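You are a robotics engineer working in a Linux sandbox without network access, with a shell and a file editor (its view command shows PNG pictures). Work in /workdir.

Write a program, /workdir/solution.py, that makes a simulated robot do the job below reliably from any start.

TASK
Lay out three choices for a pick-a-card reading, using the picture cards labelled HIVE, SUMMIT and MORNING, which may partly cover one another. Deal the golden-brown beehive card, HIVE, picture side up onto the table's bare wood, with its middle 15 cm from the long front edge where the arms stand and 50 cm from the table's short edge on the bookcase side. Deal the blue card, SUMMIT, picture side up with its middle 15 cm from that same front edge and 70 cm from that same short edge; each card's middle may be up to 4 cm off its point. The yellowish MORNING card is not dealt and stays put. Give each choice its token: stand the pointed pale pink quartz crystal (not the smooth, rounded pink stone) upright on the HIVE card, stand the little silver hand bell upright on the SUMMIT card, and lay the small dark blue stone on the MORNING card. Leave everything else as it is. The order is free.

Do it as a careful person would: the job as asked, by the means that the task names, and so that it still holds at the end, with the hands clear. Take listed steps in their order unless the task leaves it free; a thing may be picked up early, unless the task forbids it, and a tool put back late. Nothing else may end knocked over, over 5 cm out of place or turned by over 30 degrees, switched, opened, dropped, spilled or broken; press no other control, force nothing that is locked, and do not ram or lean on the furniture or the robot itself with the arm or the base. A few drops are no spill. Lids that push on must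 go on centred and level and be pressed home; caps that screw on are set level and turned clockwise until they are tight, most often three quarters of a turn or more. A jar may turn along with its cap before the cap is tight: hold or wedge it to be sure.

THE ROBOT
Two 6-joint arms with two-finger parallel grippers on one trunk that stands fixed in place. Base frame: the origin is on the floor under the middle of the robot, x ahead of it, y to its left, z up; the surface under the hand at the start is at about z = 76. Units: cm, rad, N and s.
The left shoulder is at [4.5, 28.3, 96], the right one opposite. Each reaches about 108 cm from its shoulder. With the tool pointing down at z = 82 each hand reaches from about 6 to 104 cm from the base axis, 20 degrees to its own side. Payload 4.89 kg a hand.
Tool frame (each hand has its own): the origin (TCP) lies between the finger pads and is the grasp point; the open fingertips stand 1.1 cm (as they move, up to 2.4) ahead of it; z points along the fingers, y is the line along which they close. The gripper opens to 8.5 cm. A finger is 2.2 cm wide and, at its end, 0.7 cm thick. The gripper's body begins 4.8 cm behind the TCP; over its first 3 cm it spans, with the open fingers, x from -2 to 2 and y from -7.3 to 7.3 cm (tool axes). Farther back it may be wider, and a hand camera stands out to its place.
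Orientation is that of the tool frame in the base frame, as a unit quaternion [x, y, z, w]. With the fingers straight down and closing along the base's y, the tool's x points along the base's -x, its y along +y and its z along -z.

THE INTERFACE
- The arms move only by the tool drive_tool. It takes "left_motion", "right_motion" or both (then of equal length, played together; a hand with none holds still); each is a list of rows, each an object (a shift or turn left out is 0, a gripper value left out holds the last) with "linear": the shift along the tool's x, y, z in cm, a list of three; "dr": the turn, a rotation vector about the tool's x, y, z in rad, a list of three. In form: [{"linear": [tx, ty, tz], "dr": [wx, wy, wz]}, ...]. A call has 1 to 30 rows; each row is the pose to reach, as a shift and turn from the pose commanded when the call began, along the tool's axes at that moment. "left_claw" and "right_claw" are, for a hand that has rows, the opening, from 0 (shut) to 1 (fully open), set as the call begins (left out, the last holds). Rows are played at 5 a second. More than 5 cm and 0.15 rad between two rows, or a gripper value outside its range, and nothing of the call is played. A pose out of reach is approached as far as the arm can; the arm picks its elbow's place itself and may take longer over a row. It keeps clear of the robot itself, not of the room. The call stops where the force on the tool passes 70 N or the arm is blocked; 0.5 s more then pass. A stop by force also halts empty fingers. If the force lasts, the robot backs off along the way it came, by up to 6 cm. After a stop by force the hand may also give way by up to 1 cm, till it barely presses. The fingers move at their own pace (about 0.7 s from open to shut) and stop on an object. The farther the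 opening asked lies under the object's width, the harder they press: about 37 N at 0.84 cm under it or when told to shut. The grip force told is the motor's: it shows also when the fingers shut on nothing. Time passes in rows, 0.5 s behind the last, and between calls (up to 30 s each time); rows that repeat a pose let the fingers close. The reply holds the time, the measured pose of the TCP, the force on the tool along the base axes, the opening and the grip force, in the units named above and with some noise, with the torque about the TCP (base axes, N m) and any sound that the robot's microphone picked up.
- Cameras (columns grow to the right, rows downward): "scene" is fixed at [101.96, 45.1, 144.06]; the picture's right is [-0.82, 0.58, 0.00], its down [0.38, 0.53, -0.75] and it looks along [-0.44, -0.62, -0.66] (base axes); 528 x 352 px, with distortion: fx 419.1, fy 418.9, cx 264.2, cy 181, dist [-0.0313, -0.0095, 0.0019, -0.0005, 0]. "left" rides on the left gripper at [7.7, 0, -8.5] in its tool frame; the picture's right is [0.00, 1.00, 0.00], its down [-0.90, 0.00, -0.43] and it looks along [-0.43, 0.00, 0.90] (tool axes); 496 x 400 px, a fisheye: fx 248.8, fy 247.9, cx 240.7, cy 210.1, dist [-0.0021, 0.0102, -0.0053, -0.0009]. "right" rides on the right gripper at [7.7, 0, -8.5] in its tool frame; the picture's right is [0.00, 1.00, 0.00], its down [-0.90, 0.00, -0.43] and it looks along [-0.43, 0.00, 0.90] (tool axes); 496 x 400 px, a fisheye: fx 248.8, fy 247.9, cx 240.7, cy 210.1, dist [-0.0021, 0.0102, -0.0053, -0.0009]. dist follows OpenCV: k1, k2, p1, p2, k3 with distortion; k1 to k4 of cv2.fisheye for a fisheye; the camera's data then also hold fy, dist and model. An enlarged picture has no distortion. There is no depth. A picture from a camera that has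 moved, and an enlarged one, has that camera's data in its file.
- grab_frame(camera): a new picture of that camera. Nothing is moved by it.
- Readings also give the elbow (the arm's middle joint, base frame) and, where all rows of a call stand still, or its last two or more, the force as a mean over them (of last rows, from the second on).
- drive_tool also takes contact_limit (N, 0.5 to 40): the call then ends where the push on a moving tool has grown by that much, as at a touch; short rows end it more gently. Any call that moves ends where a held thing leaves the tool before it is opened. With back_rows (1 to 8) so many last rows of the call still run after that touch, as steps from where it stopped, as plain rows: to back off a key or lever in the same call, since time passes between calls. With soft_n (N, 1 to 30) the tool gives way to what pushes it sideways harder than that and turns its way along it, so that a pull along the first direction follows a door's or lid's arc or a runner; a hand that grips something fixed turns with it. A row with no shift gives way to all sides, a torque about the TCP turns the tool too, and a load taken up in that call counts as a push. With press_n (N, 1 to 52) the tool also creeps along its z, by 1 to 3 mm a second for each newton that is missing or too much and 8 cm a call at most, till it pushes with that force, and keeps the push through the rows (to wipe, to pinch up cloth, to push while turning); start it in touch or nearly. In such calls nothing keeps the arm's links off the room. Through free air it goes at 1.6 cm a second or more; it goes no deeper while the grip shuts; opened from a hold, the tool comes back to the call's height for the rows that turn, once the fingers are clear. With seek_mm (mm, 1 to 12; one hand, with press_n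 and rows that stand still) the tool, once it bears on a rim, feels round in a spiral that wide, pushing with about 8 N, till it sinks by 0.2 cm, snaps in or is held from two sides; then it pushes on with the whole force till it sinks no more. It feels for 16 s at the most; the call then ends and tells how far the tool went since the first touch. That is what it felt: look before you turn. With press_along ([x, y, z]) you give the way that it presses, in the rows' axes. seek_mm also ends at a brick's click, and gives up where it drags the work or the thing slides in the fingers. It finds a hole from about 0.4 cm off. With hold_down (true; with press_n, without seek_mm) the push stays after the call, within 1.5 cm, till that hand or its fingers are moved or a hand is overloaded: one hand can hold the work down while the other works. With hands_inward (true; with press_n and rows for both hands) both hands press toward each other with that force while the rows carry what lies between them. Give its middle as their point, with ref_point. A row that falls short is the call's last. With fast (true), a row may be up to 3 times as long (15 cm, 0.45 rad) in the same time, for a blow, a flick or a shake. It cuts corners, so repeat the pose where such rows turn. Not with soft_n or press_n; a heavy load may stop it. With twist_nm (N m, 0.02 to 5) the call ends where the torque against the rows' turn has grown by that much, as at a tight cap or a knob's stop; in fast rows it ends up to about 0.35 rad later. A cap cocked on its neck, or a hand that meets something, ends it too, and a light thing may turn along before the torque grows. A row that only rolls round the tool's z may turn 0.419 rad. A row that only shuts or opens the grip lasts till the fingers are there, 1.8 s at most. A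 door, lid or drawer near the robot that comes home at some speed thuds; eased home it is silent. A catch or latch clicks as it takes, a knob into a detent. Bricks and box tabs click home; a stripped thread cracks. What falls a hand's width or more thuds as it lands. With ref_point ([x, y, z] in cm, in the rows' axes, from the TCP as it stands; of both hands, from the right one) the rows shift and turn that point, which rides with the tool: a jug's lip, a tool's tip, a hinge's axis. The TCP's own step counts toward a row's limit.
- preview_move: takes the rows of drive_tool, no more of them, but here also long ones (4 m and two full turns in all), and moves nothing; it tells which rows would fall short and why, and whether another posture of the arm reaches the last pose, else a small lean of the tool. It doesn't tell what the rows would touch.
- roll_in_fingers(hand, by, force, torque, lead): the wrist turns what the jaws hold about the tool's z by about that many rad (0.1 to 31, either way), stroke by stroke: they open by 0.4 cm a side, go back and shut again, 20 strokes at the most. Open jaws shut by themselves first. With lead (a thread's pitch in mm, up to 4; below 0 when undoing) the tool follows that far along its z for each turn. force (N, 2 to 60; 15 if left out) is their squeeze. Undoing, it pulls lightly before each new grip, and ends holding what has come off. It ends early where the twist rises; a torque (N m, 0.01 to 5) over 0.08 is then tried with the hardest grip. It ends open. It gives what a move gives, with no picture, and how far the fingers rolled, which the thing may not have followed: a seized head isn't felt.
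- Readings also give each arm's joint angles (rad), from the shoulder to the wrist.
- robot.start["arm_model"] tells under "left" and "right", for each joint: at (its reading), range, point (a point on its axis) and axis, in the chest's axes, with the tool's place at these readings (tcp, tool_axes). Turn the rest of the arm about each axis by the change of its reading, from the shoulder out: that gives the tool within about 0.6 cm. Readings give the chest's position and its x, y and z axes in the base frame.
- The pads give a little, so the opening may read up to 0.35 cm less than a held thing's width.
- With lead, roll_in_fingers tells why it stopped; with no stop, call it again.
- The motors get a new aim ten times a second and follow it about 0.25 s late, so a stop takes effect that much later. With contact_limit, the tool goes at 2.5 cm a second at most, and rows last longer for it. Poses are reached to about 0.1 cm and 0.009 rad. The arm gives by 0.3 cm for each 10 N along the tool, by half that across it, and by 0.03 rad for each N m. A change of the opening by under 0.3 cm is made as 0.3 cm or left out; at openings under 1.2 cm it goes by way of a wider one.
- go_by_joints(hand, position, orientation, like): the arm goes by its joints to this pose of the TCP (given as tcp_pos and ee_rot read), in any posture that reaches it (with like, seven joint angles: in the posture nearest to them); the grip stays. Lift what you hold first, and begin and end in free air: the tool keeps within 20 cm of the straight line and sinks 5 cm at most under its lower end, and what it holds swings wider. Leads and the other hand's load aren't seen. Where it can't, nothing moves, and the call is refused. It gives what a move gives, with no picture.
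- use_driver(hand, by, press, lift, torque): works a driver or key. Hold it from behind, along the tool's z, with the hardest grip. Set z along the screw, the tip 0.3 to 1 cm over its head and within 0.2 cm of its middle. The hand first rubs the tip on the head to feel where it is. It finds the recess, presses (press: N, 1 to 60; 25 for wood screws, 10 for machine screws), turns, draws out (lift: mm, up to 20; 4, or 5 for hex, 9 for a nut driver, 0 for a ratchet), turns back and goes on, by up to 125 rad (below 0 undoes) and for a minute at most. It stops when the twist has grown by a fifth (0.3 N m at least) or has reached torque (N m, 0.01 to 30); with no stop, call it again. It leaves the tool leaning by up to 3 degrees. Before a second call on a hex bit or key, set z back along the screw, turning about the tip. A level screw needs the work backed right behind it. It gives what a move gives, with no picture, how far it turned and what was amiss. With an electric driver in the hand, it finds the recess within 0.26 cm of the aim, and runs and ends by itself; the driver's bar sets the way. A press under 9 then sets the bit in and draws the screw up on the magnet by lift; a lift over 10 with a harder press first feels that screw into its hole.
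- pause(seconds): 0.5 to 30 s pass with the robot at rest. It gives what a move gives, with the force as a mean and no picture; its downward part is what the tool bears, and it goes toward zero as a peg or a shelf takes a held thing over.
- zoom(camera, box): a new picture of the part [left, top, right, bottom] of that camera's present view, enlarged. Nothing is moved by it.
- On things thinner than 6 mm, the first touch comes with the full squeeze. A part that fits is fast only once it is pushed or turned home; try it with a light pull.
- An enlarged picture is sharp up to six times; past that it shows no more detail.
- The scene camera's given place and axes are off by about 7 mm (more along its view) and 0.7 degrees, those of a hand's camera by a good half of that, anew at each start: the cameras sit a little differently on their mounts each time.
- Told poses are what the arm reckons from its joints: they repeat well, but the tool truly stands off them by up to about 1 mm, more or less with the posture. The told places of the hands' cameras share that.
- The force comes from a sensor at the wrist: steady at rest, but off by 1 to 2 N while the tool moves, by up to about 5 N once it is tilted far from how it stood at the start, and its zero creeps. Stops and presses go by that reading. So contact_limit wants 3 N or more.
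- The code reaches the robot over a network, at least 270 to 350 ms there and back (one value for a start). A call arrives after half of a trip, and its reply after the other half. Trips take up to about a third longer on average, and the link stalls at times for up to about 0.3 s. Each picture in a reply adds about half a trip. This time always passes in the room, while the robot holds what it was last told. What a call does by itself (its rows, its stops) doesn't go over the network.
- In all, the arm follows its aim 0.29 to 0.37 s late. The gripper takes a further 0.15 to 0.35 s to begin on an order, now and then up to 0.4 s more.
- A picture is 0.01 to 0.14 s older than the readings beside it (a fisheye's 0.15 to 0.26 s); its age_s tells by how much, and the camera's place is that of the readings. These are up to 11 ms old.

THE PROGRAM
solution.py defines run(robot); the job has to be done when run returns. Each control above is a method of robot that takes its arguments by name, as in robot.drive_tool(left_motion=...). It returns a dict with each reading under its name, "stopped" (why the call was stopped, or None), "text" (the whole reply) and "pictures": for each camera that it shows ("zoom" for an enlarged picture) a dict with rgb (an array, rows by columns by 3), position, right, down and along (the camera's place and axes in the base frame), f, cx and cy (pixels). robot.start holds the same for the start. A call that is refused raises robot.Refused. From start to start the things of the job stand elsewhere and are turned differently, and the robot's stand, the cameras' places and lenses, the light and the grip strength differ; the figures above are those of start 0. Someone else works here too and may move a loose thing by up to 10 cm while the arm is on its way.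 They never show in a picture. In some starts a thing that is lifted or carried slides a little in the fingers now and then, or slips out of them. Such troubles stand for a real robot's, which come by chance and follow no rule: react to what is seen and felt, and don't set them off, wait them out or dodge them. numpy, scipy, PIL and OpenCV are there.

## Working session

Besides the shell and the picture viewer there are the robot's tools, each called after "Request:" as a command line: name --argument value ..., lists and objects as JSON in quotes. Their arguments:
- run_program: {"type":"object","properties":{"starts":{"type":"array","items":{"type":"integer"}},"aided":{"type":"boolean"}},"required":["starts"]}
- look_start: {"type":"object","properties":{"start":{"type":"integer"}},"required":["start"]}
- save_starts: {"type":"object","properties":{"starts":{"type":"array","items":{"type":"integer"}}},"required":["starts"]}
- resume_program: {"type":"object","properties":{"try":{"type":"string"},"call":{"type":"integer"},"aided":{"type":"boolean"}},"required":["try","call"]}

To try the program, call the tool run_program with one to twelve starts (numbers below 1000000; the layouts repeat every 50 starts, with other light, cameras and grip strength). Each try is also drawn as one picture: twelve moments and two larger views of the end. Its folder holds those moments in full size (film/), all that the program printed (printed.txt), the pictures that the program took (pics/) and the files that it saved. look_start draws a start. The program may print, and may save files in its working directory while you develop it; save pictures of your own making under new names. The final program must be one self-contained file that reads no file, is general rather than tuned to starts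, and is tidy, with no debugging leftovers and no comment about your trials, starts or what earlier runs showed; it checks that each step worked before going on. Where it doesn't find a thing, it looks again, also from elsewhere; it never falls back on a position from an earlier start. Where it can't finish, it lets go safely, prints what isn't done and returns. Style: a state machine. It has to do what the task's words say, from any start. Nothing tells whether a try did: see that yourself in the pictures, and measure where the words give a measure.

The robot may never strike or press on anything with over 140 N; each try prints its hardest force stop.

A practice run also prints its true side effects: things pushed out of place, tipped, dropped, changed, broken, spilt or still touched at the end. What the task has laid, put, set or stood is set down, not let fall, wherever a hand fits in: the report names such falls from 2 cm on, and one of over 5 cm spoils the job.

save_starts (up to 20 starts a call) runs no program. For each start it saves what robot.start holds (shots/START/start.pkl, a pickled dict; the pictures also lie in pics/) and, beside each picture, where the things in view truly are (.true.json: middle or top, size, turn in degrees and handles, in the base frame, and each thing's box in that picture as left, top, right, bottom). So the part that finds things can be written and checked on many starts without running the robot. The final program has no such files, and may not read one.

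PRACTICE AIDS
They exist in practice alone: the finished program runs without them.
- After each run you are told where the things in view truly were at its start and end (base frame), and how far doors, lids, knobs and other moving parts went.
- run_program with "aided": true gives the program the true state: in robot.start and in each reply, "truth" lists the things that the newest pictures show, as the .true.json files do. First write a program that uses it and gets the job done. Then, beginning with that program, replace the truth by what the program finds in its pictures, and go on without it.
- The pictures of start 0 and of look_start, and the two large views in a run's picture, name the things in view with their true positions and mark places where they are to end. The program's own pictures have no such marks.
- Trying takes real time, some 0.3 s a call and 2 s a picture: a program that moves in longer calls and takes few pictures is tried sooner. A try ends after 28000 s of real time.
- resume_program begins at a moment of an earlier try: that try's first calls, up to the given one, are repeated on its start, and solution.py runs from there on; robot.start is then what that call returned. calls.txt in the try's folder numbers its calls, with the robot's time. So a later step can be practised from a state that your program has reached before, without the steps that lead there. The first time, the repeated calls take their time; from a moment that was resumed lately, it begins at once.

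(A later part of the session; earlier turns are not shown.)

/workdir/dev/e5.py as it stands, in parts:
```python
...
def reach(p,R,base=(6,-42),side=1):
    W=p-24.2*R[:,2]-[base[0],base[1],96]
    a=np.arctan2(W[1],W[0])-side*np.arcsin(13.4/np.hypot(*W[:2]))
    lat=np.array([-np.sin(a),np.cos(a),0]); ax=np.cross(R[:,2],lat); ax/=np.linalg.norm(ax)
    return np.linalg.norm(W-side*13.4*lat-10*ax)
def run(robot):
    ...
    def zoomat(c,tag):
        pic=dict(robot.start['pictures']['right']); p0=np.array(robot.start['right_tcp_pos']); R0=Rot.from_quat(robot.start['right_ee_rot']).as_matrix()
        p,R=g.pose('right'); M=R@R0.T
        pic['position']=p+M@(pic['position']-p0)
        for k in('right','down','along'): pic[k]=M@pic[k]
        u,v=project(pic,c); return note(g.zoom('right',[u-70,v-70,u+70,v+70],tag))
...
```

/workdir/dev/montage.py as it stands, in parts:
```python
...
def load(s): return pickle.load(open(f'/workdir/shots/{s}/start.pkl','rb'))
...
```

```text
go right 128.3 [96.04, -28.82, 90.35] F [-0.3, 2.4, -0.6] gap 8.5 0.1 None []
## hand bell [101.1, -24.2, 78.8] 105.0 0
go right 131.4 [100.92, -24.26, 87.8] F [0.2, 0.8, -0.2] gap 4.68 0.0 None []
go right 134.8 [100.94, -24.17, 79.81] F [0.2, 1.5, -0.2] gap 4.68 0.1 None []
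go right 137.3 [100.88, -24.26, 79.8] F [0.3, 1.2, 0.0] gap 1.87 44.2 None []
go right 139.8 [100.99, -24.21, 83.33] F [0.3, 2.0, -0.5] gap 1.87 43.9 None []
## lifted 0.30000000000000004 [101.2, -24.2, 82.3] 105.0 0 1.87 43.9
go right 147.3 [55.47, 0.08, 81.19] F [0.2, 1.4, 0.0] gap 1.87 44.0 None []
## carried [55.6, 0.2, 80.2] 131.0 1 1.87
go right 151.5 [55.31, -0.06, 79.81] F [0.1, 2.3, 0.7] gap 1.87 43.8 stopped in row 15 (right hand): the force on the tool changed by as much as was asked; the commanded pose now lies on the row's line, as far along as the tool got []
## touch -0.008243651261309992
go right 153.9 [55.31, -0.06, 79.81] F [0.1, 1.9, 0.4] gap 4.68 0.0 None []
go right 156.4 [55.32, -0.09, 88.75] F [0.1, 1.6, -0.1] gap 4.68 0.1 None []
go right 159.4 [49.01, 2.28, 91.73] F [0.5, 0.0, 0.3] gap 8.53 0.0 None []
go right 163.4 [51.9, -5.54, 91.79] F [0.6, 2.2, -0.1] gap 8.53 0.1 None []
## hand bell [55.5, 0.1, 78.8] 132.0 0

start 22: the program ran to its end; ended at 177 s after 79 calls; force stops 0; side effects: none; picture: runs/007_start22/film.png
truly, at the start (base frame, cm): hive card middle [79.6, 8.1, 76.8], its own corners [[71.4, 10.7, 77.1], [74.2, 1.5, 76.3], [87.8, 5.5, 76.4], [85.0, 14.8, 77.1]], 100% lying open; bare table edge top [43.5, 0.0, 76.0], turned -90.0 degrees; summit card middle [80.9, 7.3, 76.6], its own corners [[74.9, 13.5, 77.2], [77.3, -0.5, 76.1], [86.9, 1.2, 76.1], [84.4, 15.1, 77.1]], 100% lying open; quartz crystal middle [88.9, -28.0, 77.5], turned 83.0 degrees; hand bell middle [93.6, -31.5, 78.8], turned 120.0 degrees; blue stone middle [37.4, -5.7, 76.8], turned 53.0 degrees; morning card middle [82.0, 5.1, 76.1], its own corners [[74.1, 8.6, 76.0], [75.9, -1.0, 76.1], [89.8, 1.6, 76.0], [88.1, 11.1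, 76.0]], 100% lying open; purple stone middle [67.5, 41.0, 77.0], turned 145.0 degrees; shelter card middle [66.4, 41.1, 76.2], its own corners [[59.0, 45.5, 76.1], [59.6, 35.8, 76.1], [73.8, 36.7, 76.1], [73.2, 46.4, 76.1]], 100% lying open; rain card middle [66.5, 40.9, 76.1], its own corners [[59.1, 45.3, 76.1], [59.7, 35.6, 76.1], [73.9, 36.6, 76.1], [73.2, 46.3, 76.1]], 100% lying open; bottle cap middle [85.1, 21.4, 83.5], turned -70.0 degrees; trust card middle [67.0, -42.6, 76.9], its own corners [[59.8, -37.9, 76.8], [60.0, -47.6, 76.8], [74.2, -47.3, 76.9], [74.0, -37.6, 76.9]], 100% lying open; moss card middle [67.0, -42.5, 76.8], its own corners [[59.8, -37.8, 76.8], [60.0, -47.5, 76.8], [74.2, -47.2, 76.8], [74.0, -37.5, 76.8]], 100% lying open; breeze card middle [67.0, -42.5, 76.8], its own corners [[59.7, -37.9, 76.7], [60.0, -47.6, 76.7], [74.2, -47.2, 76.7], [73.9, -37.5, 76.7]], 100% lying open; orchard card middle [67.0, -42.5, 76.7], its own corners [[59.8, -37.8, 76.7], [60.0, -47.5, 76.7], [74.2, -47.2, 76.7], [74.0, -37.5, 76.7]], 100% lying open; white tealight middle [82.5, 33.0, 76.7], turned -90.0 degrees
truly, at the end (base frame, cm): hive card middle [79.2, 8.7, 76.8], its own corners [[70.9, 11.2, 77.1], [73.9, 2.0, 76.2], [87.4, 6.3, 76.3], [84.5, 15.5, 77.2]], 100% lying open; bare table edge top [43.5, 0.0, 76.0], turned -90.0 degrees; summit card middle [80.5, 8.0, 76.6], its own corners [[74.3, 14.0, 77.3], [77.0, 0.1, 76.1], [86.6, 1.9, 76.1], [83.9, 15.8, 77.2]], 100% lying open; quartz crystal middle [45.5, 19.9, 77.5], turned 126.0 degrees; hand bell middle [45.6, 0.0, 78.8], turned 147.0 degrees; blue stone middle [80.2, 4.9, 77.2], turned 69.0 degrees; morning card middle [81.6, 5.7, 76.1], its own corners [[73.7, 9.1, 76.0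], [75.6, -0.4, 76.1], [89.5, 2.4, 76.0], [87.6, 11.9, 76.0]], 100% lying open; marbled begin card middle [66.3, -4.1, 76.1], its own corners [[60.2, 2.0, 76.0], [58.4, -7.5, 76.0], [72.3, -10.2, 76.0], [74.1, -0.6, 76.1]], 100% lying open; marbled breathe card middle [69.3, -2.6, 76.0], its own corners [[61.4, 1.0, 76.0], [63.1, -8.5, 76.0], [77.1, -6.1, 76.0], [75.4, 3.4, 76.0]], 100% lying open; purple stone middle [67.5, 41.0, 77.0], turned 145.0 degrees; shelter card middle [66.4, 41.1, 76.2], its own corners [[59.0, 45.5, 76.1], [59.6, 35.8, 76.1], [73.8, 36.7, 76.1], [73.2, 46.4, 76.1]], 100% lying open; pink stone middle [68.0, 54.9, 77.0], turned -74.0 degrees; renewal card middle [66.9, 54.9, 76.2], its own corners [[60.2, 60.3, 76.1], [59.5, 50.6, 76.1], [73.6, 49.5, 76.1], [74.4, 59.2, 76.1]], 100% lying open
truly, parts that move: lighter trigger slides from 0 (shut) to 9 (open) mm: -0 at the start, -0 to -0 on the way, -0 at the end
 []
## quartz crystal [88.9, -28.0, 77.5] 83.0 0
go right 92.4 [88.82, -27.98, 86.67] F [-0.6, -0.8, -0.1] gap 4.72 0.1 None []
go right 95.9 [88.92, -28.01, 78.73] F [-0.6, -0.5, -0.2] gap 4.72 0.1 None []
go right 98.5 [88.93, -28.01, 78.75] F [0.0, -1.1, 2.8] gap 2.73 43.6 None []
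go right 100.9 [88.9, -28.01, 82.08] F [-0.6, -0.6, -0.2] gap 2.73 43.2 None []
## lifted 0.0 [88.8, -28.0, 80.9] 83.0 1 2.73 43.2
go right 111.5 [45.34, 19.92, 80.21] F [-0.1, -0.5, -0.2] gap 2.73 43.2 None []
## carried [45.3, 19.9, 79.0] 126.0 1 2.73
go right 116.2 [45.47, 19.96, 78.77] F [-0.5, -0.4, 0.4] gap 2.73 44.2 stopped in row 16 (right hand): the force on the tool changed by as much as was asked; the commanded pose now lies on the row's line, as far along as the tool got []
## touch 0.07000000000000739
go right 118.5 [45.47, 19.96, 78.77] F [-0.4, -0.5, -0.1] gap 4.65 0.1 None []
go right 121.1 [45.44, 19.96, 87.75] F [-0.5, -0.7, -0.1] gap 4.65 0.0 None []
go right 124.3 [38.61, 20.87, 90.56] F [-1.2, -0.5, 0.5] gap 8.5 0.1 None []
go right 128.5 [42.49, 13.65, 90.58] F [0.2, -0.3, 0.4] gap 8.5 0.0 None []
## quartz crystal [45.5, 19.9, 77.5] 126.0 0
## first hand bell [93.6, -31.5, 78.8]
go right 133.7 [88.06, -27.56, 90.13] F [-1.5, -0.2, 0.5] gap 8.5 0.1 None []
go right 137.8 [88.39, -35.88, 90.4] F [0.0, -0.2, 0.6] gap 8.5 0.1 None []
## hand bell [93.6, -31.5, 78.8] 120.0 0
go right 141.0 [93.57, -31.48, 87.73] F [-0.6, -0.4, -0.2] gap 4.72 0.0 None []
go right 144.6 [93.59, -31.53, 79.84] F [-0.5, -0.5, -0.3] gap 4.72 0.1 None []
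go right 147.2 [93.57, -31.5, 79.77] F [-0.6, -0.3, 0.0] gap 1.85 43.7 None []
go right 149.8 [93.59, -31.49, 83.31] F [-0.3, -0.3, -0.8] gap 1.85 43.7 None []
## lifted 0.0 [93.6, -31.5, 82.3] 115.0 1 1.85 43.7
go right 159.1 [45.51, -0.05, 81.38] F [-0.2, -0.5, -0.2] gap 1.85 43.5 None []
## carried [45.5, 0.0, 80.4] 147.0 1 1.85
go right 163.8 [45.56, -0.02, 79.78] F [-0.6, -0.3, 0.6] gap 1.85 43.6 stopped in row 16 (right hand): the force on the tool changed by as much as was asked; the commanded pose now lies on the row's line, as far along as the tool got []
## touch -0.01999999999999602
go right 166.3 [45.56, -0.02, 79.78] F [-0.8, -0.3, -0.2] gap 4.72 0.0 None []
go right 168.9 [45.49, -0.02, 88.8] F [-0.1, 0.1, 0.1] gap 4.72 0.0 None []
go right 172.1 [38.78, 1.61, 91.92] F [-1.6, -0.9, 0.5] gap 8.5 0.0 None []
go right 176.3 [42.14, -5.9, 91.9] F [0.2, 0.1, -0.1] gap 8.5 0.1 None []
## hand bell [45.6, 0.0, 78.8] 147.0 0

start 29: the program ran to its end; ended at 156 s after 77 calls; force stops 0; side effects: none; picture: runs/007_start29/film.png
truly, at the start (base frame, cm): hive card middle [89.6, 3.1, 76.8], its own corners [[81.4, 5.7, 77.1], [84.2, -3.5, 76.3], [97.8, 0.5, 76.4], [95.0, 9.8, 77.1]], 100% lying open; bare table edge top [53.5, -5.0, 76.0], turned -90.0 degrees; summit card middle [90.9, 2.3, 76.6], its own corners [[84.9, 8.5, 77.2], [87.3, -5.5, 76.1], [96.9, -3.8, 76.1], [94.4, 10.1, 77.1]], 100% lying open; quartz crystal middle [72.5, -19.5, 77.5], turned 84.0 degrees; hand bell middle [77.5, -20.2, 78.8], turned -11.0 degrees; blue stone middle [60.4, -2.5, 76.8], turned -41.0 degrees; morning card middle [92.0, 0.1, 76.1], its own corners [[84.1, 3.6, 76.0], [85.9, -6.0, 76.1], [99.8, -3.4, 76.0], [98.1, 6.1, 76.0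]], 100% lying open; marbled begin card middle [76.4, -9.1, 76.1], its own corners [[70.5, -2.9, 76.0], [68.4, -12.4, 76.0], [82.3, -15.4, 76.0], [84.3, -5.9, 76.1]], 100% lying open; shelter card middle [76.4, 36.1, 76.2], its own corners [[69.0, 40.5, 76.1], [69.6, 30.8, 76.1], [83.8, 31.7, 76.1], [83.2, 41.4, 76.1]], 100% lying open; purple stone middle [77.5, 36.0, 77.0], turned 145.0 degrees; rain card middle [76.5, 35.9, 76.1], its own corners [[69.1, 40.3, 76.1], [69.7, 30.6, 76.1], [83.9, 31.6, 76.1], [83.2, 41.3, 76.1]], 100% lying open
truly, at the end (base frame, cm): hive card middle [89.4, 4.0, 76.8], its own corners [[81.2, 6.7, 77.2], [83.9, -2.6, 76.2], [97.5, 1.4, 76.3], [94.8, 10.6, 77.2]], 100% lying open; bare table edge top [53.5, -5.0, 76.0], turned -90.0 degrees; summit card middle [90.6, 3.2, 76.6], its own corners [[84.7, 9.4, 77.4], [87.0, -4.6, 76.1], [96.5, -3.0, 76.1], [94.3, 11.0, 77.2]], 100% lying open; quartz crystal middle [55.5, 15.0, 77.5], turned 117.0 degrees; hand bell middle [55.5, -5.0, 78.8], turned 12.0 degrees; blue stone middle [90.4, -0.5, 77.2], turned -27.0 degrees; morning card middle [91.7, 0.9, 76.1], its own corners [[83.9, 4.5, 76.0], [85.5, -5.1, 76.1], [99.5, -2.6, 76.0], [97.9, 6.9, 76.0]], 100% lying open; marbled begin card middle [76.3, -8.9, 76.1], its own corners [[70.1, -3.0, 76.0], [68.5, -12.5, 76.0], [82.5, -14.9, 76.0], [84.1, -5.3, 76.1]], 100% lying open; marbled breathe card middle [79.3, -7.4, 76.0], its own corners [[71.4, -4.0, 76.0], [73.3, -13.5, 76.0], [87.2, -10.8, 76.0], [85.3, -1.2, 76.0]], 100% lying open; renewal card middle [76.9, 49.9, 76.2], its own corners [[70.2, 55.3, 76.1], [69.5, 45.6, 76.1], [83.6, 44.5, 76.1], [84.4, 54.2, 76.1]], 100% lying open; bloom card middle [77.0, 49.9, 76.1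], its own corners [[70.3, 55.3, 76.1], [69.5, 45.7, 76.1], [83.7, 44.5, 76.1], [84.5, 54.2, 76.1]], 100% lying open; pink stone middle [78.0, 49.9, 77.0], turned -74.0 degrees; shelter card middle [76.4, 36.1, 76.2], its own corners [[69.0, 40.5, 76.1], [69.6, 30.8, 76.1], [83.8, 31.7, 76.1], [83.2, 41.4, 76.1]], 100% lying open; purple stone middle [77.5, 36.0, 77.0], turned 145.0 degrees; rain card middle [76.5, 35.9, 76.1], its own corners [[69.1, 40.3, 76.1], [69.7, 30.6, 76.1], [83.9, 31.6, 76.1], [83.2, 41.3, 76.1]], 100% lying open
truly, parts that move: lighter trigger slides from 0 (shut) to 9 (open) mm: -0 at the start, -0 to -0 on the way, -0 at the end
[-0.1, 1.6, 0.7] gap 8.49 0.0 None []
## quartz crystal [72.5, -19.5, 77.5] 84.0 0
go right 83.6 [72.55, -19.53, 86.71] F [0.4, 0.2, -0.1] gap 4.68 0.0 None []
go right 87.1 [72.46, -19.51, 78.71] F [1.0, 1.0, 0.6] gap 4.68 0.0 None []
go right 89.4 [72.49, -19.5, 78.74] F [0.0, 0.2, 0.3] gap 2.73 38.6 None []
go right 91.7 [72.51, -19.48, 82.21] F [0.5, 0.6, -0.5] gap 2.67 37.8 None []
## lifted 0.0 [72.4, -19.5, 81.0] 83.0 2 2.67 37.8
go right 98.5 [55.42, 14.96, 80.3] F [0.1, 0.1, -0.6] gap 2.67 38.0 None []
## carried [55.4, 15.0, 79.1] 117.0 3 2.67
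go right 102.9 [55.54, 14.97, 78.72] F [0.3, 0.2, 1.2] gap 2.67 37.9 stopped in row 16 (right hand): the force on the tool changed by as much as was asked; the commanded pose now lies on the row's line, as far along as the tool got []
## touch 0.020000000000010232
go right 105.0 [55.54, 14.98, 78.72] F [0.3, 0.1, 0.7] gap 4.65 0.2 None []
go right 107.7 [55.56, 15.02, 87.73] F [-0.3, 0.6, -0.1] gap 4.65 0.0 None []
go right 110.8 [48.67, 16.52, 90.67] F [0.0, 0.4, 0.5] gap 8.52 0.1 None []
go right 114.7 [52.13, 8.97, 90.62] F [0.2, 0.6, 0.4] gap 8.52 0.0 None []
## quartz crystal [55.5, 15.0, 77.5] 117.0 0
## first hand bell [77.5, -20.2, 78.8]
go right 119.3 [71.45, -16.97, 90.24] F [-0.5, 0.6, 0.4] gap 8.52 0.2 None []
go right 123.3 [72.72, -25.1, 90.39] F [-0.5, 0.8, 1.1] gap 8.52 0.0 None []
## hand bell [77.5, -20.2, 78.8] -11.0 0
go right 126.4 [77.49, -20.25, 87.77] F [0.5, 0.1, 0.9] gap 4.71 0.1 None []
go right 129.7 [77.52, -20.2, 79.81] F [0.5, 0.2, 1.0] gap 4.71 0.0 None []
go right 132.0 [77.51, -20.18, 79.81] F [1.2, 0.6, 0.5] gap 1.92 38.6 None []
go right 134.2 [77.52, -20.18, 83.24] F [0.7, 0.7, 0.2] gap 1.92 37.6 None []
## lifted 0.0 [77.5, -20.1, 82.2] -10.0 1 1.92 37.6
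go right 139.2 [55.42, -4.99, 81.37] F [1.7, 0.8, 0.0] gap 1.92 37.7 None []
## carried [55.4, -4.9, 80.3] 12.0 1 1.92
go right 143.7 [55.51, -5.02, 79.84] F [0.9, 1.0, 1.2] gap 1.92 37.2 stopped in row 16 (right hand): the force on the tool changed by as much as was asked; the commanded pose now lies on the row's line, as far along as the tool got []
## touch 0.04000000000000625
go right 145.8 [55.51, -5.01, 79.84] F [0.4, -0.6, 0.2] gap 4.68 0.2 None []
go right 148.5 [55.51, -5.02, 88.79] F [0.8, 0.9, 0.7] gap 4.68 0.1 None []
go right 151.4 [48.91, -2.72, 91.89] F [-0.7, 0.0, 0.1] gap 8.49 0.1 None []
go right 155.3 [51.49, -10.59, 91.79] F [0.5, 1.3, 0.5] gap 8.49 0.1 None []
## hand bell [55.5, -5.0, 78.8] 12.0 0
```

```bash
cd /workdir; for R in $(ls -d runs/* | tail -8); do echo $R; grep -E '^##' $R/printed.txt | cut -c4-130 | tr '\n' '|'; echo; grep -E 'stopped' $R/printed.txt | grep -v 'as much as was asked' | cut -c1-250; done
```

```text
runs/007_start1
first blue stone [50.8, -12.3, 76.8]|blue stone [50.8, -12.3, 76.8] 141.0 0|lifted 0.4 [50.8, -12.2, 80.2] 141.0 0 2.97 31.7|carried [90.4, 9.1, 78.4] 158.0 1 2.97|touch 0.10109343785356373|blue stone [90.2, 9.6, 77.2] 161.0 5|first quartz crystal [85.2, -27.4, 77.5]|quartz crystal [85.2, -27.4, 77.5] -9.0 0|lifted 0.0 [85.1, -27.3, 81.1] -8.0 1 1.95 32.0|carried [55.4, 24.9, 79.1] 31.0 1 1.95|touch -0.06999999999999318|quartz crystal [55.4, 25.0, 77.5] 32.0 0|first hand bell [74.4, -17.9, 78.8]|hand bell [74.4, -17.9, 78.8] -97.0 0|lifted 0.0 [74.4, -17.8, 82.2] -101.0 1 1.82 31.9|carried [55.6, 5.1, 80.2] -73.0 0 1.82|touch 0.0|hand bell [55.5, 5.0, 78.8] -72.0 0|
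runs/007_start13
first blue stone [55.5, -9.0, 76.8]|blue stone [55.5, -9.0, 76.8] -92.0 0|lifted 0.25 [55.6, -9.1, 80.4] -91.0 1 3.17 30.0|carried [90.5, 4.0, 78.4] -77.0 1 3.17|touch 0.052465832714489125|blue stone [90.4, 4.4, 77.2] -77.0 6|first quartz crystal [103.2, -32.4, 77.5]|quartz crystal [103.2, -32.4, 77.5] -14.0 0|lifted 0.30000000000000004 [103.2, -32.3, 81.0] -13.0 1 2.0 29.9|carried [55.4, 20.0, 78.7] 25.0 0 2.0|touch 0.012120198771071955|quartz crystal [55.5, 20.0, 77.5] 25.0 0|first hand bell [85.9, -19.9, 78.8]|hand bell [85.9, -19.9, 78.8] -90.0 0|lifted 0.0 [85.9, -19.9, 82.3] -90.0 0 1.91 29.8|carried [55.5, 0.1, 80.5] -64.0 0 1.91|touch -0.030000000000001137|hand bell [55.4, 0.0, 78.8] -64.0 0|
runs/007_start16
first blue stone [56.8, 2.8, 76.8]|blue stone [56.8, 2.8, 76.8] -12.0 0|lifted 0.25 [56.8, 2.8, 80.3] -11.0 0 2.52 44.0|carried [90.6, 3.9, 78.2] 7.0 1 2.48|touch 0.11246583271447719|blue stone [90.3, 4.6, 77.2] 7.0 7|first quartz crystal [73.9, -17.2, 77.5]|quartz crystal [73.9, -17.2, 77.5] -85.0 0|lifted 0.0 [73.9, -17.2, 81.1] -85.0 0 2.77 43.7|carried [55.5, 20.0, 79.1] -48.0 0 2.77|touch -0.05999999999998806|quartz crystal [55.5, 20.0, 77.5] -48.0 0|first hand bell [101.1, -24.2, 78.8]|hand bell [101.1, -24.2, 78.8] 105.0 0|lifted 0.30000000000000004 [101.2, -24.2, 82.3] 105.0 0 1.87 43.9|carried [55.6, 0.2, 80.2] 131.0 1 1.87|touch -0.008243651261309992|hand bell [55.5, 0.1, 78.8] 132.0 0|
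runs/007_start2
first blue stone [57.7, -44.4, 76.8]|blue stone [57.7, -44.4, 76.8] -174.0 0|lifted 0.25 [57.7, -44.5, 80.4] -174.0 1 2.52 42.0|carried [90.6, 3.9, 78.5] -160.0 2 2.52|touch 0.1224658327144823|blue stone [90.2, 4.6, 77.2] -160.0 6|first quartz crystal [101.7, -27.2, 77.5]|quartz crystal [101.7, -27.2, 77.5] 71.0 0|lifted 0.30000000000000004 [101.6, -27.4, 80.7] 66.0 5 2.44 41.4|carried [55.5, 19.9, 79.1] 103.0 5 2.44|touch 0.2221201987710799|quartz crystal [55.4, 19.9, 77.5] 103.0 0|first hand bell [74.9, -23.8, 78.8]|hand bell [74.9, -23.8, 78.8] -83.0 0|lifted 0.0 [75.0, -23.9, 82.3] -82.0 1 1.92 42.0|carried [55.5, -0.1, 80.2] -56.0 1 1.92|touch -0.009999999999990905|hand bell [55.5, 0.0, 78.8] -56.0 0|
runs/007_start22
first blue stone [37.4, -5.7, 76.8]|blue stone [37.4, -5.7, 76.8] 53.0 0|lifted 0.0 [37.4, -5.5, 80.4] 51.0 1 3.04 44.0|carried [80.5, 4.4, 78.5] 69.0 1 3.04|touch 0.07000000000000739|blue stone [80.2, 4.9, 77.2] 69.0 7|first quartz crystal [88.9, -28.0, 77.5]|quartz crystal [88.9, -28.0, 77.5] 83.0 0|lifted 0.0 [88.8, -28.0, 80.9] 83.0 1 2.73 43.2|carried [45.3, 19.9, 79.0] 126.0 1 2.73|touch 0.07000000000000739|quartz crystal [45.5, 19.9, 77.5] 126.0 0|first hand bell [93.6, -31.5, 78.8]|hand bell [93.6, -31.5, 78.8] 120.0 0|lifted 0.0 [93.6, -31.5, 82.3] 115.0 1 1.85 43.7|carried [45.5, 0.0, 80.4] 147.0 1 1.85|touch -0.01999999999999602|hand bell [45.6, 0.0, 78.8] 147.0 0|
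runs/007_start29
first blue stone [60.4, -2.5, 76.8]|blue stone [60.4, -2.5, 76.8] -41.0 0|lifted 0.15000000000000002 [60.4, -2.5, 80.4] -40.0 1 2.91 37.1|carried [90.4, -0.9, 78.3] -28.0 1 2.91|touch 0.13256746723254764|blue stone [90.4, -0.5, 77.2] -27.0 8|first quartz crystal [72.5, -19.5, 77.5]|quartz crystal [72.5, -19.5, 77.5] 84.0 0|lifted 0.0 [72.4, -19.5, 81.0] 83.0 2 2.67 37.8|carried [55.4, 15.0, 79.1] 117.0 3 2.67|touch 0.020000000000010232|quartz crystal [55.5, 15.0, 77.5] 117.0 0|first hand bell [77.5, -20.2, 78.8]|hand bell [77.5, -20.2, 78.8] -11.0 0|lifted 0.0 [77.5, -20.1, 82.2] -10.0 1 1.92 37.6|carried [55.4, -4.9, 80.3] 12.0 1 1.92|touch 0.04000000000000625|hand bell [55.5, -5.0, 78.8] 12.0 0|
runs/007_start3
first blue stone [59.0, -4.2, 76.8]|blue stone [59.0, -4.2, 76.8] 37.0 0|lifted 0.2 [59.0, -4.0, 80.4] 36.0 1 2.83 33.9|carried [85.5, 9.0, 78.4] 54.0 1 2.83|touch 0.12930394930646116|blue stone [85.4, 9.1, 77.2] 51.0 6|first quartz crystal [88.6, -4.2, 77.5]|quartz crystal [88.6, -4.2, 77.5] -134.0 0|lifted 0.05 [88.6, -4.1, 81.0] -135.0 1 2.31 34.0|carried [50.5, 25.0, 79.0] -93.0 1 2.31|touch 0.008022288854334647|quartz crystal [50.5, 25.0, 77.5] -93.0 0|first hand bell [72.6, -14.7, 78.8]|hand bell [72.6, -14.7, 78.8] 80.0 0|lifted 0.0 [72.6, -14.8, 82.3] 80.0 0 1.85 33.3|carried [50.5, 5.0, 80.4] 112.0 0 1.85|touch 0.01999999999999602|hand bell [50.5, 5.0, 78.8] 112.0 0|
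runs/007_start8
first blue stone [53.0, -11.0, 76.8]|blue stone [53.0, -11.0, 76.8] -53.0 0|lifted 0.05 [53.0, -11.1, 80.3] -53.0 0 3.04 41.4|carried [85.7, 3.9, 78.5] -37.0 0 3.04|touch 0.06802228885433692|blue stone [85.5, 3.9, 77.2] -35.0 9|first quartz crystal [90.4, -34.7, 77.5]|quartz crystal [90.4, -34.7, 77.5] 79.0 0|lifted 0.0 [90.0, -35.1, 80.4] 57.0 20 2.31 41.4|carried [50.4, 19.4, 78.3] 98.0 20 2.31|touch 0.8200000000000074|quartz crystal [50.0, 19.8, 77.5] 100.0 0|first hand bell [72.2, -14.2, 78.8]|hand bell [72.2, -14.2, 78.8] -159.0 0|lifted 0.0 [72.3, -14.3, 82.2] -159.0 0 1.87 42.1|carried [50.5, 0.0, 80.2] -130.0 0 1.87|touch 0.010000000000005116|hand bell [50.6, 0.0, 78.8] -130.0 0|
```

```bash
cd /workdir
mkdir -p dev/parts; cat > dev/parts/p1_geom.py <<'E'
"""Lay out a pick-a-card reading: deal HIVE and SUMMIT and give each of the three cards its token.

The left hand deals the cards by sliding them under its fingertips; the right hand carries
the tokens. Lengths are in cm, angles in rad, forces in N and places in the base frame.
"""
from dataclasses import dataclass
from enum import Enum, auto
from itertools import combinations

import cv2
import numpy as np
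from scipy import ndimage
from scipy.optimize import least_squares, minimize
from scipy.spatial.transform import Rotation

TABLE_Z = 76.0
UP = np.array([0.0, 0.0, 1.0])


class Trouble(Exception):
    """A step did not work out."""


# ---------------------------------------------------------------- geometry

def turn(vector):
    return Rotation.from_rotvec(vector).as_matrix()


def attitude(yaw=0.0, lean=0.0):
    """Tool axes with the fingers down, swung by `lean` towards the heading `yaw`."""
    return turn([0, 0, yaw]) @ turn([0, -lean, 0]) @ np.diag([-1.0, 1.0, -1.0])


def heading(angle):
    return np.array([np.cos(angle), np.sin(angle)])


def bearing(vector):
    return np.arctan2(vector[1], vector[0])


def wrap(angle, period=2 * np.pi):
    return (angle + period / 2) % period - period / 2


def length(vector):
    return np.linalg.norm(vector, axis=-1)


def over_table(xy, height=0.0):
    xy = np.asarray(xy, float)[..., :2]
    return np.concatenate([xy, np.full(xy.shape[:-1] + (1,), TABLE_Z + height)], -1)


def lattice(*axes):
    return np.stack(np.meshgrid(*axes, indexing="ij"), -1)


class Grid:
    """A raster on the table top: rows run along x, columns along y."""

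    def __init__(self, low, high, cell):
        self.low, self.cell = np.asarray(low, float), cell
        self.xy = lattice(*(np.arange(a, b, cell) for a, b in zip(low, high)))
        self.shape = self.xy.shape[:2]

    def index(self, xy):
        return (np.asarray(xy)[..., :2] - self.low) / self.cell

    def read(self, layer, xy, outside=0.0):
        at = np.moveaxis(self.index(np.atleast_2d(xy)), -1, 0)
        return ndimage.map_coordinates(np.asarray(layer, np.float32), at, order=1, cval=outside)

    def polygon(self, corners):
        mask = np.zeros(self.shape, np.uint8)
        cv2.fillConvexPoly(mask, np.rint(self.index(corners)[:, ::-1] * 16).astype(np.int32), 1, shift=4)
        return mask > 0

    def distance_to(self, mask):
        return ndimage.distance_transform_edt(~mask) * self.cell

    def without_specks(self, mask, width):
        size = int(width / self.cell) | 1
        disc = cv2.getStructuringElement(cv2.MORPH_ELLIPSE, (size, size))
        return cv2.morphologyEx(mask.astype(np.uint8), cv2.MORPH_OPEN, disc) > 0


# ---------------------------------------------------------------- cameras

# Boxes (half size in x, y from, y to, z from, z to) that enclose one side of the open gripper.
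OPEN_GRIPPER = ((1.6, 3.7, 5.7, -3.0, 1.7), (2.2, 3.2, 8.0, -6.0, -1.6), (2.6, 0.0, 8.0, -9.0, -4.2),
                (4.2, 0.0, 7.0, -11.0, -6.5))


class View:
    """A picture of a hand's camera, with the pose of the tool that carried it."""

    def __init__(self, picture, tcp, tool_axes):
        self.rgb = np.ascontiguousarray(picture["rgb"])
        self.focal = np.array([picture["f"], picture.get("fy", picture["f"])])
        self.centre = np.array([picture["cx"], picture["cy"]])
        self.fisheye = np.array(picture["dist"]) if picture.get("model") == "fisheye" else None
        self.tcp, self.tool_axes = tcp, tool_axes
        self.told_place = np.array(picture["position"], float)
        self.told_axes = np.column_stack([picture[key] for key in ("right", "down", "along")])
        self.correct(np.zeros(6))

    def correct(self, mount):
        """Allow for the camera's shift and turn on its mount, given in tool axes."""
        self.place = self.told_place + self.tool_axes @ mount[:3]
        self.axes = turn(self.tool_axes @ mount[3:]) @ self.told_axes
        return self

    def _stretch(self, angle):
        return np.polyval([*self.fisheye[::-1], 1.0], angle ** 2)

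    def pixels(self, points):
        local = (np.asarray(points) - self.place) @ self.axes
        if self.fisheye is None:
            scale = 1 / np.maximum(local[..., 2], 1e-3)
        else:
            radius = length(local[..., :2]) + 1e-9
            angle = np.minimum(np.arctan2(radius, local[..., 2]), 1.5)
            scale = angle * self._stretch(angle) / radius
        return self.centre + self.focal * local[..., :2] * scale[..., None]

    def rays(self, pixels):
        flat = (np.asarray(pixels, float) - self.centre) / self.focal
        radius = length(flat)[..., None] + 1e-9
        angle = np.arctan(radius)
        if self.fisheye is not None:
            for _ in range(8):
                angle = radius / self._stretch(np.minimum(angle, 1.5))
        return np.concatenate([flat / radius * np.sin(angle), np.cos(angle)], -1) @ self.axes.T

    def ground(self, pixels, height=0.0):
        """Where the pixels' rays meet the level `height` over the table."""
        rays = self.rays(pixels)
        run = (TABLE_Z + height - self.place[2]) / np.minimum(rays[..., 2:], -1e-3)
        return self.place[:2] + rays[..., :2] * run

    def unobstructed(self):
        """The pixels that show neither the open gripper nor the dark rim of the lens."""
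        rows, columns = self.rgb.shape[:2]
        clear = np.ones((rows, columns), np.uint8)
        if self.fisheye is not None:
            spots = lattice(np.arange(rows), np.arange(columns))[..., ::-1]
            clear[length((spots - self.centre) / self.focal) > 1.02] = 0
        for x, y0, y1, z0, z1 in OPEN_GRIPPER:
            for side in (-1, 1):
                box = lattice([-x, 0, x], side * np.linspace(y0, y1, 4), np.linspace(z0, z1, 4))
                spots = self.pixels(self.tcp + box.reshape(-1, 3) @ self.tool_axes.T)
                cv2.fillConvexPoly(clear, cv2.convexHull(np.clip(spots, -2e4, 2e4).astype(np.int32)), 0)
        return clear

    def from_above(self, grid, height=0.0):
        """The picture laid onto the grid, and the cells that it shows."""
        spots = self.pixels(over_table(grid.xy, height)).astype(np.float32)
        seen = cv2.remap(self.unobstructed() * 255, spots, None, cv2.INTER_LINEAR) == 255
        return cv2.remap(self.rgb, spots, None, cv2.INTER_LINEAR), seen


def mount_error(views):
    """The camera's shift and turn on its mount that bring the views of the table into register."""
    sift, matcher = cv2.SIFT_create(contrastThreshold=0.02), cv2.BFMatcher()
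    middle = np.mean([view.tcp[:2] for view in views], 0)
    grid = Grid(middle - 40, middle + 40, 0.1)
    features = []
    for view in views:
        image, seen = view.from_above(grid)
        keys, marks = sift.detectAndCompute(cv2.cvtColor(image, cv2.COLOR_RGB2GRAY),
                                            (grid.distance_to(~seen) > 1).astype(np.uint8))
        if len(keys) > 1:
            xy = grid.low + grid.cell * np.array([key.pt[::-1] for key in keys])
            features.append((view, xy, view.pixels(over_table(xy)), marks))
    pairs = []
    for (one, xy1, spots1, marks1), (other, xy2, spots2, marks2) in combinations(features, 2):
        found = [(best.queryIdx, best.trainIdx) for best, second in matcher.knnMatch(marks1, marks2, k=2)
                 if best.distance < 0.8 * second.distance
                 and length(xy1[best.queryIdx] - xy2[best.trainIdx]) < 2.5]
        if found:
            first, second = np.transpose(found)
            pairs.append((one, spots1[first], other, spots2[second]))
    if sum(len(pair[1]) for pair in pairs) < 30:
        return np.zeros(6)
    spread = np.array([0.4, 0.4, 0.4, 0.008, 0.008, 0.008])

    def misfit(mount):
        for view in views:
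            view.correct(mount)
        gaps = [(one.ground(a, 0.1) - other.ground(b, 0.1)).ravel() for one, a, other, b in pairs]
        return np.concatenate(gaps + [0.03 * mount / spread])

    mount = np.zeros(6)
    for tolerance in (0.5, 0.15, 0.06):
        mount = least_squares(misfit, mount, loss="cauchy", f_scale=tolerance, x_scale=spread).x
    return mount


E
cat > dev/util.py <<'E'
import glob,pickle,sys,os,numpy as np
from scipy.spatial.transform import Rotation
def loadparts(ns):
    for f in sorted(glob.glob('/workdir/dev/parts/p*.py')): exec(compile(open(f).read(),f,'exec'),ns)
def mkview(View,f,hand=None):
    r=pickle.load(open(f,'rb')); (c,p),=r['pictures'].items()
    h=hand or (c if c!='zoom' else 'right')
    if h+'_tcp_pos' in r: tcp=np.array(r[h+'_tcp_pos']); R=Rotation.from_quat(r[h+'_ee_rot']).as_matrix()
    else:
        s=int(f.split('start')[-1].split('/')[0]); d=pickle.load(open(f'/workdir/shots/{s}/start.pkl','rb')); q=d['pictures'][h]
        A0=np.column_stack([q[k] for k in('right','down','along')]); A=np.column_stack([p[k] for k in('right','down','along')]); M=A@A0.T
        R=M@Rotation.from_quat(d[h+'_ee_rot']).as_matrix(); tcp=p['position']+M@(np.array(d[h+'_tcp_pos'])-q['position'])
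    v=View(p,tcp,R); v.truth={t['name']:t for t in r.get('truth',[])}; v.file=f
    return v
E
cat > dev/t1.py <<'E'
from util import *
import time
loadparts(globals())
np.set_printoptions(precision=3,suppress=True,linewidth=150)
M={}
for R in sorted(glob.glob('/workdir/runs/007_*')):
    for h in('left','right'):
        vs=[mkview(View,f) for f in sorted(glob.glob(R+f'/f*_{h}_survey.pkl'))]
        t=time.time(); m=mount_error(vs); M[R,h]=m; t=time.time()-t
        ms=[]
        for k in range(4):
            for v in vs: v.correct(np.zeros(6))
            ms.append(mount_error(vs[:k]+vs[k+1:]))
        v=vs[0]
        print(R[-8:],h,m,np.std(ms,0)[:3],round(t,1),'cam',v.tool_axes.T@(v.told_place-v.tcp),v.tool_axes.T@v.told_axes[:,2],v.focal[0])
pickle.dump(M,open('out/mounts.pkl','wb'))
ims=[]
for R in sorted(glob.glob('/workdir/runs/007_*'))[:2]:
    for f in sorted(glob.glob(R+f'/f*_survey.pkl'))[0:8:2]:
        v=mkview(View,f); i=v.rgb.copy(); i[v.unobstructed()==0,1]+=60; ims.append(i[...,::-1])
cv2.imwrite('out/a.png',np.vstack([np.hstack(ims[:3]),np.hstack(ims[5:8])]))
E
cd dev; python3 t1.py
```

```text
7_start1 left [-0.075  0.557  0.416 -0.002 -0.004  0.002] [0.054 0.042 0.037] 1.5 cam [ 7.6   0.05 -8.49] [-0.429  0.     0.903] 248.8
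7_start1 right [ 0.125 -0.177 -0.35   0.002 -0.002 -0.005] [0.018 0.074 0.097] 1.2 cam [ 7.637  0.057 -8.564] [-0.429 -0.     0.903] 248.8
_start13 left [-0.349 -0.257  1.008  0.    -0.005  0.005] [0.064 0.038 0.055] 1.4 cam [ 7.771 -0.002 -8.461] [-0.43   0.001  0.903] 248.8
_start13 right [ 0.114  0.255  0.613 -0.001 -0.003 -0.004] [0.051 0.049 0.137] 1.4 cam [ 7.72  -0.049 -8.58 ] [-0.43   0.     0.903] 248.8
_start16 left [ 0.106 -0.091 -0.76  -0.     0.002  0.005] [0.079 0.025 0.035] 1.5 cam [ 7.77   0.049 -8.45 ] [-0.431 -0.001  0.902] 248.8
_start16 right [ 0.575  0.218  0.074  0.006 -0.003  0.   ] [0.023 0.052 0.091] 1.4 cam [ 7.771 -0.005 -8.591] [-0.431 -0.     0.903] 248.8
7_start2 left [-0.158 -0.369 -0.053 -0.002 -0.001 -0.001] [0.074 0.049 0.03 ] 2.0 cam [ 7.69  -0.101 -8.51 ] [-0.432 -0.     0.902] 248.8
7_start2 right [ 0.183 -0.306 -0.144  0.006 -0.001 -0.004] [0.021 0.025 0.11 ] 1.2 cam [ 7.64 -0.03 -8.6 ] [-0.432 -0.     0.902] 248.8
_start22 left [ 0.848  0.275 -0.565 -0.007  0.003 -0.002] [0.101 0.05  0.061] 1.5 cam [ 7.633  0.09  -8.496] [-0.43  -0.001  0.903] 248.8
_start22 right [-0.067  0.338  0.702 -0.004 -0.006 -0.005] [0.1   0.24  0.122] 1.6 cam [ 7.69  0.05 -8.59] [-0.429 -0.001  0.903] 248.8
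_start29 left [ 0.006  0.074 -0.399  0.004  0.001 -0.008] [0.079 0.04  0.064] 1.1 cam [ 7.639 -0.058 -8.471] [-0.432  0.001  0.902] 248.8
_start29 right [ 0.594 -0.215  0.182 -0.003 -0.006  0.003] [0.026 0.064 0.155] 1.3 cam [ 7.632 -0.035 -8.582] [-0.433  0.001  0.902] 248.8
7_start3 left [ 0.103  0.199  0.08  -0.001 -0.002 -0.003] [0.049 0.043 0.109] 1.7 cam [ 7.569 -0.044 -8.479] [-0.431 -0.001  0.902] 248.8
7_start3 right [-0.046  0.034 -0.15  -0.002 -0.004 -0.003] [0.03  0.049 0.144] 1.6 cam [ 7.629  0.029 -8.639] [-0.431 -0.     0.902] 248.8
7_start8 left [-0.179  0.057  0.351 -0.002 -0.01   0.003] [0.087 0.019 0.051] 1.4 cam [ 7.609 -0.011 -8.457] [-0.431 -0.001  0.902] 248.8
7_start8 right [ 0.28   0.308  0.021 -0.001 -0.003 -0.001] [0.051 0.105 0.114] 1.3 cam [ 7.653  0.056 -8.595] [-0.43  -0.     0.903] 248.8
```

View /workdir/dev/out/a.png

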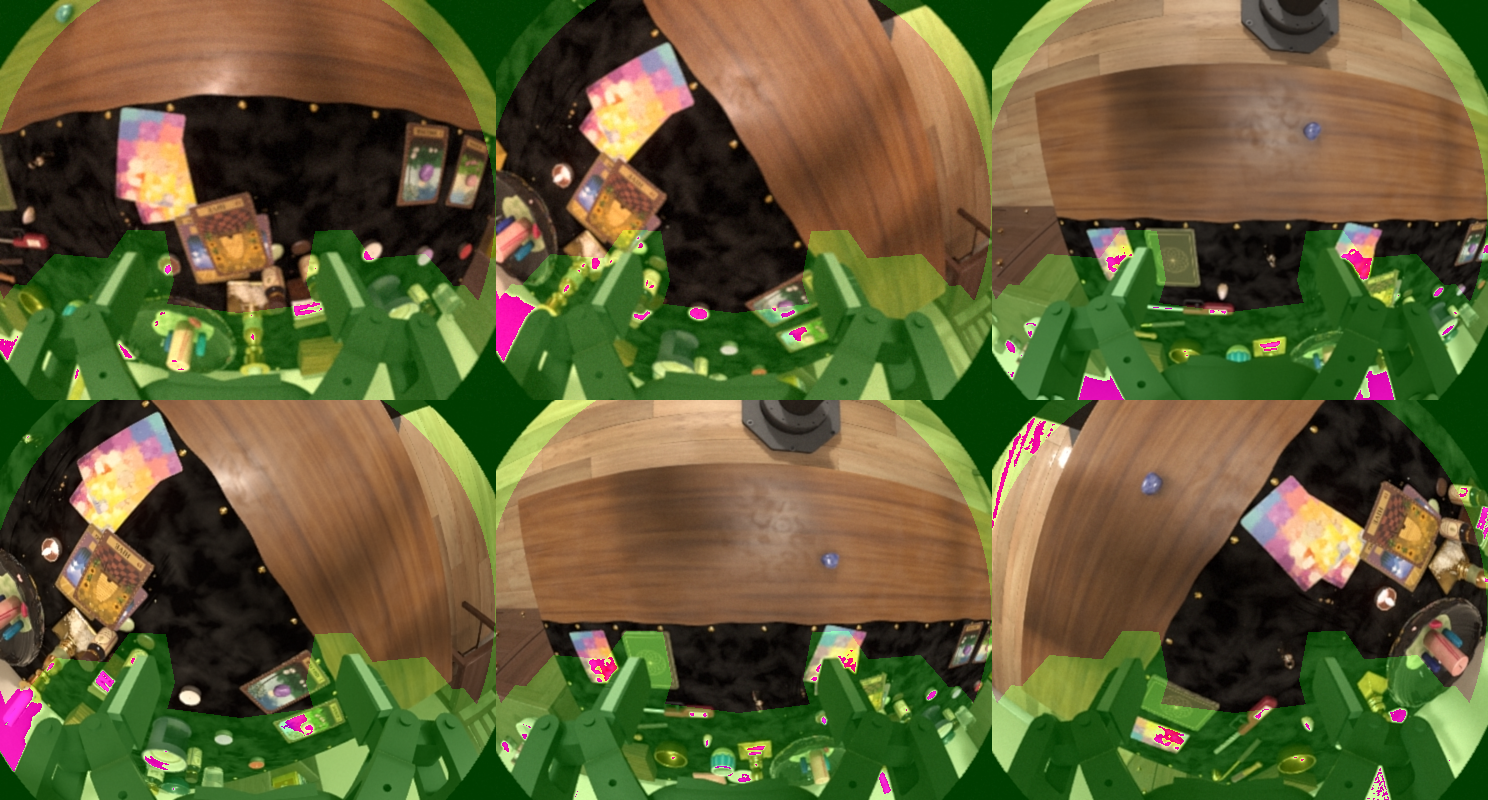

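```bash
cd /workdir/dev; cat > t2.py <<'E'
from util import *
loadparts(globals())
rows=[]
for R in sorted(glob.glob('/workdir/runs/007_*')):
    b=sorted(glob.glob(R+'/f*_zoom_bell.pkl')); c=sorted(glob.glob(R+'/f*_zoom_crystal.pkl')); s=sorted(glob.glob(R+'/f*_zoom_stone.pkl'))
    fs=[b[0],b[1],sorted(glob.glob(R+'/f*_zoom_hover.pkl'))[-1],b[2],c[0],c[2],s[0]]
    rows.append(np.vstack([cv2.resize(mkview(View,f).rgb[60:436,60:436,::-1],(188,188),interpolation=cv2.INTER_AREA) for f in fs]))
cv2.imwrite('out/a.png',np.hstack(rows))
E
python3 t2.py
```

```text
(no output)
```

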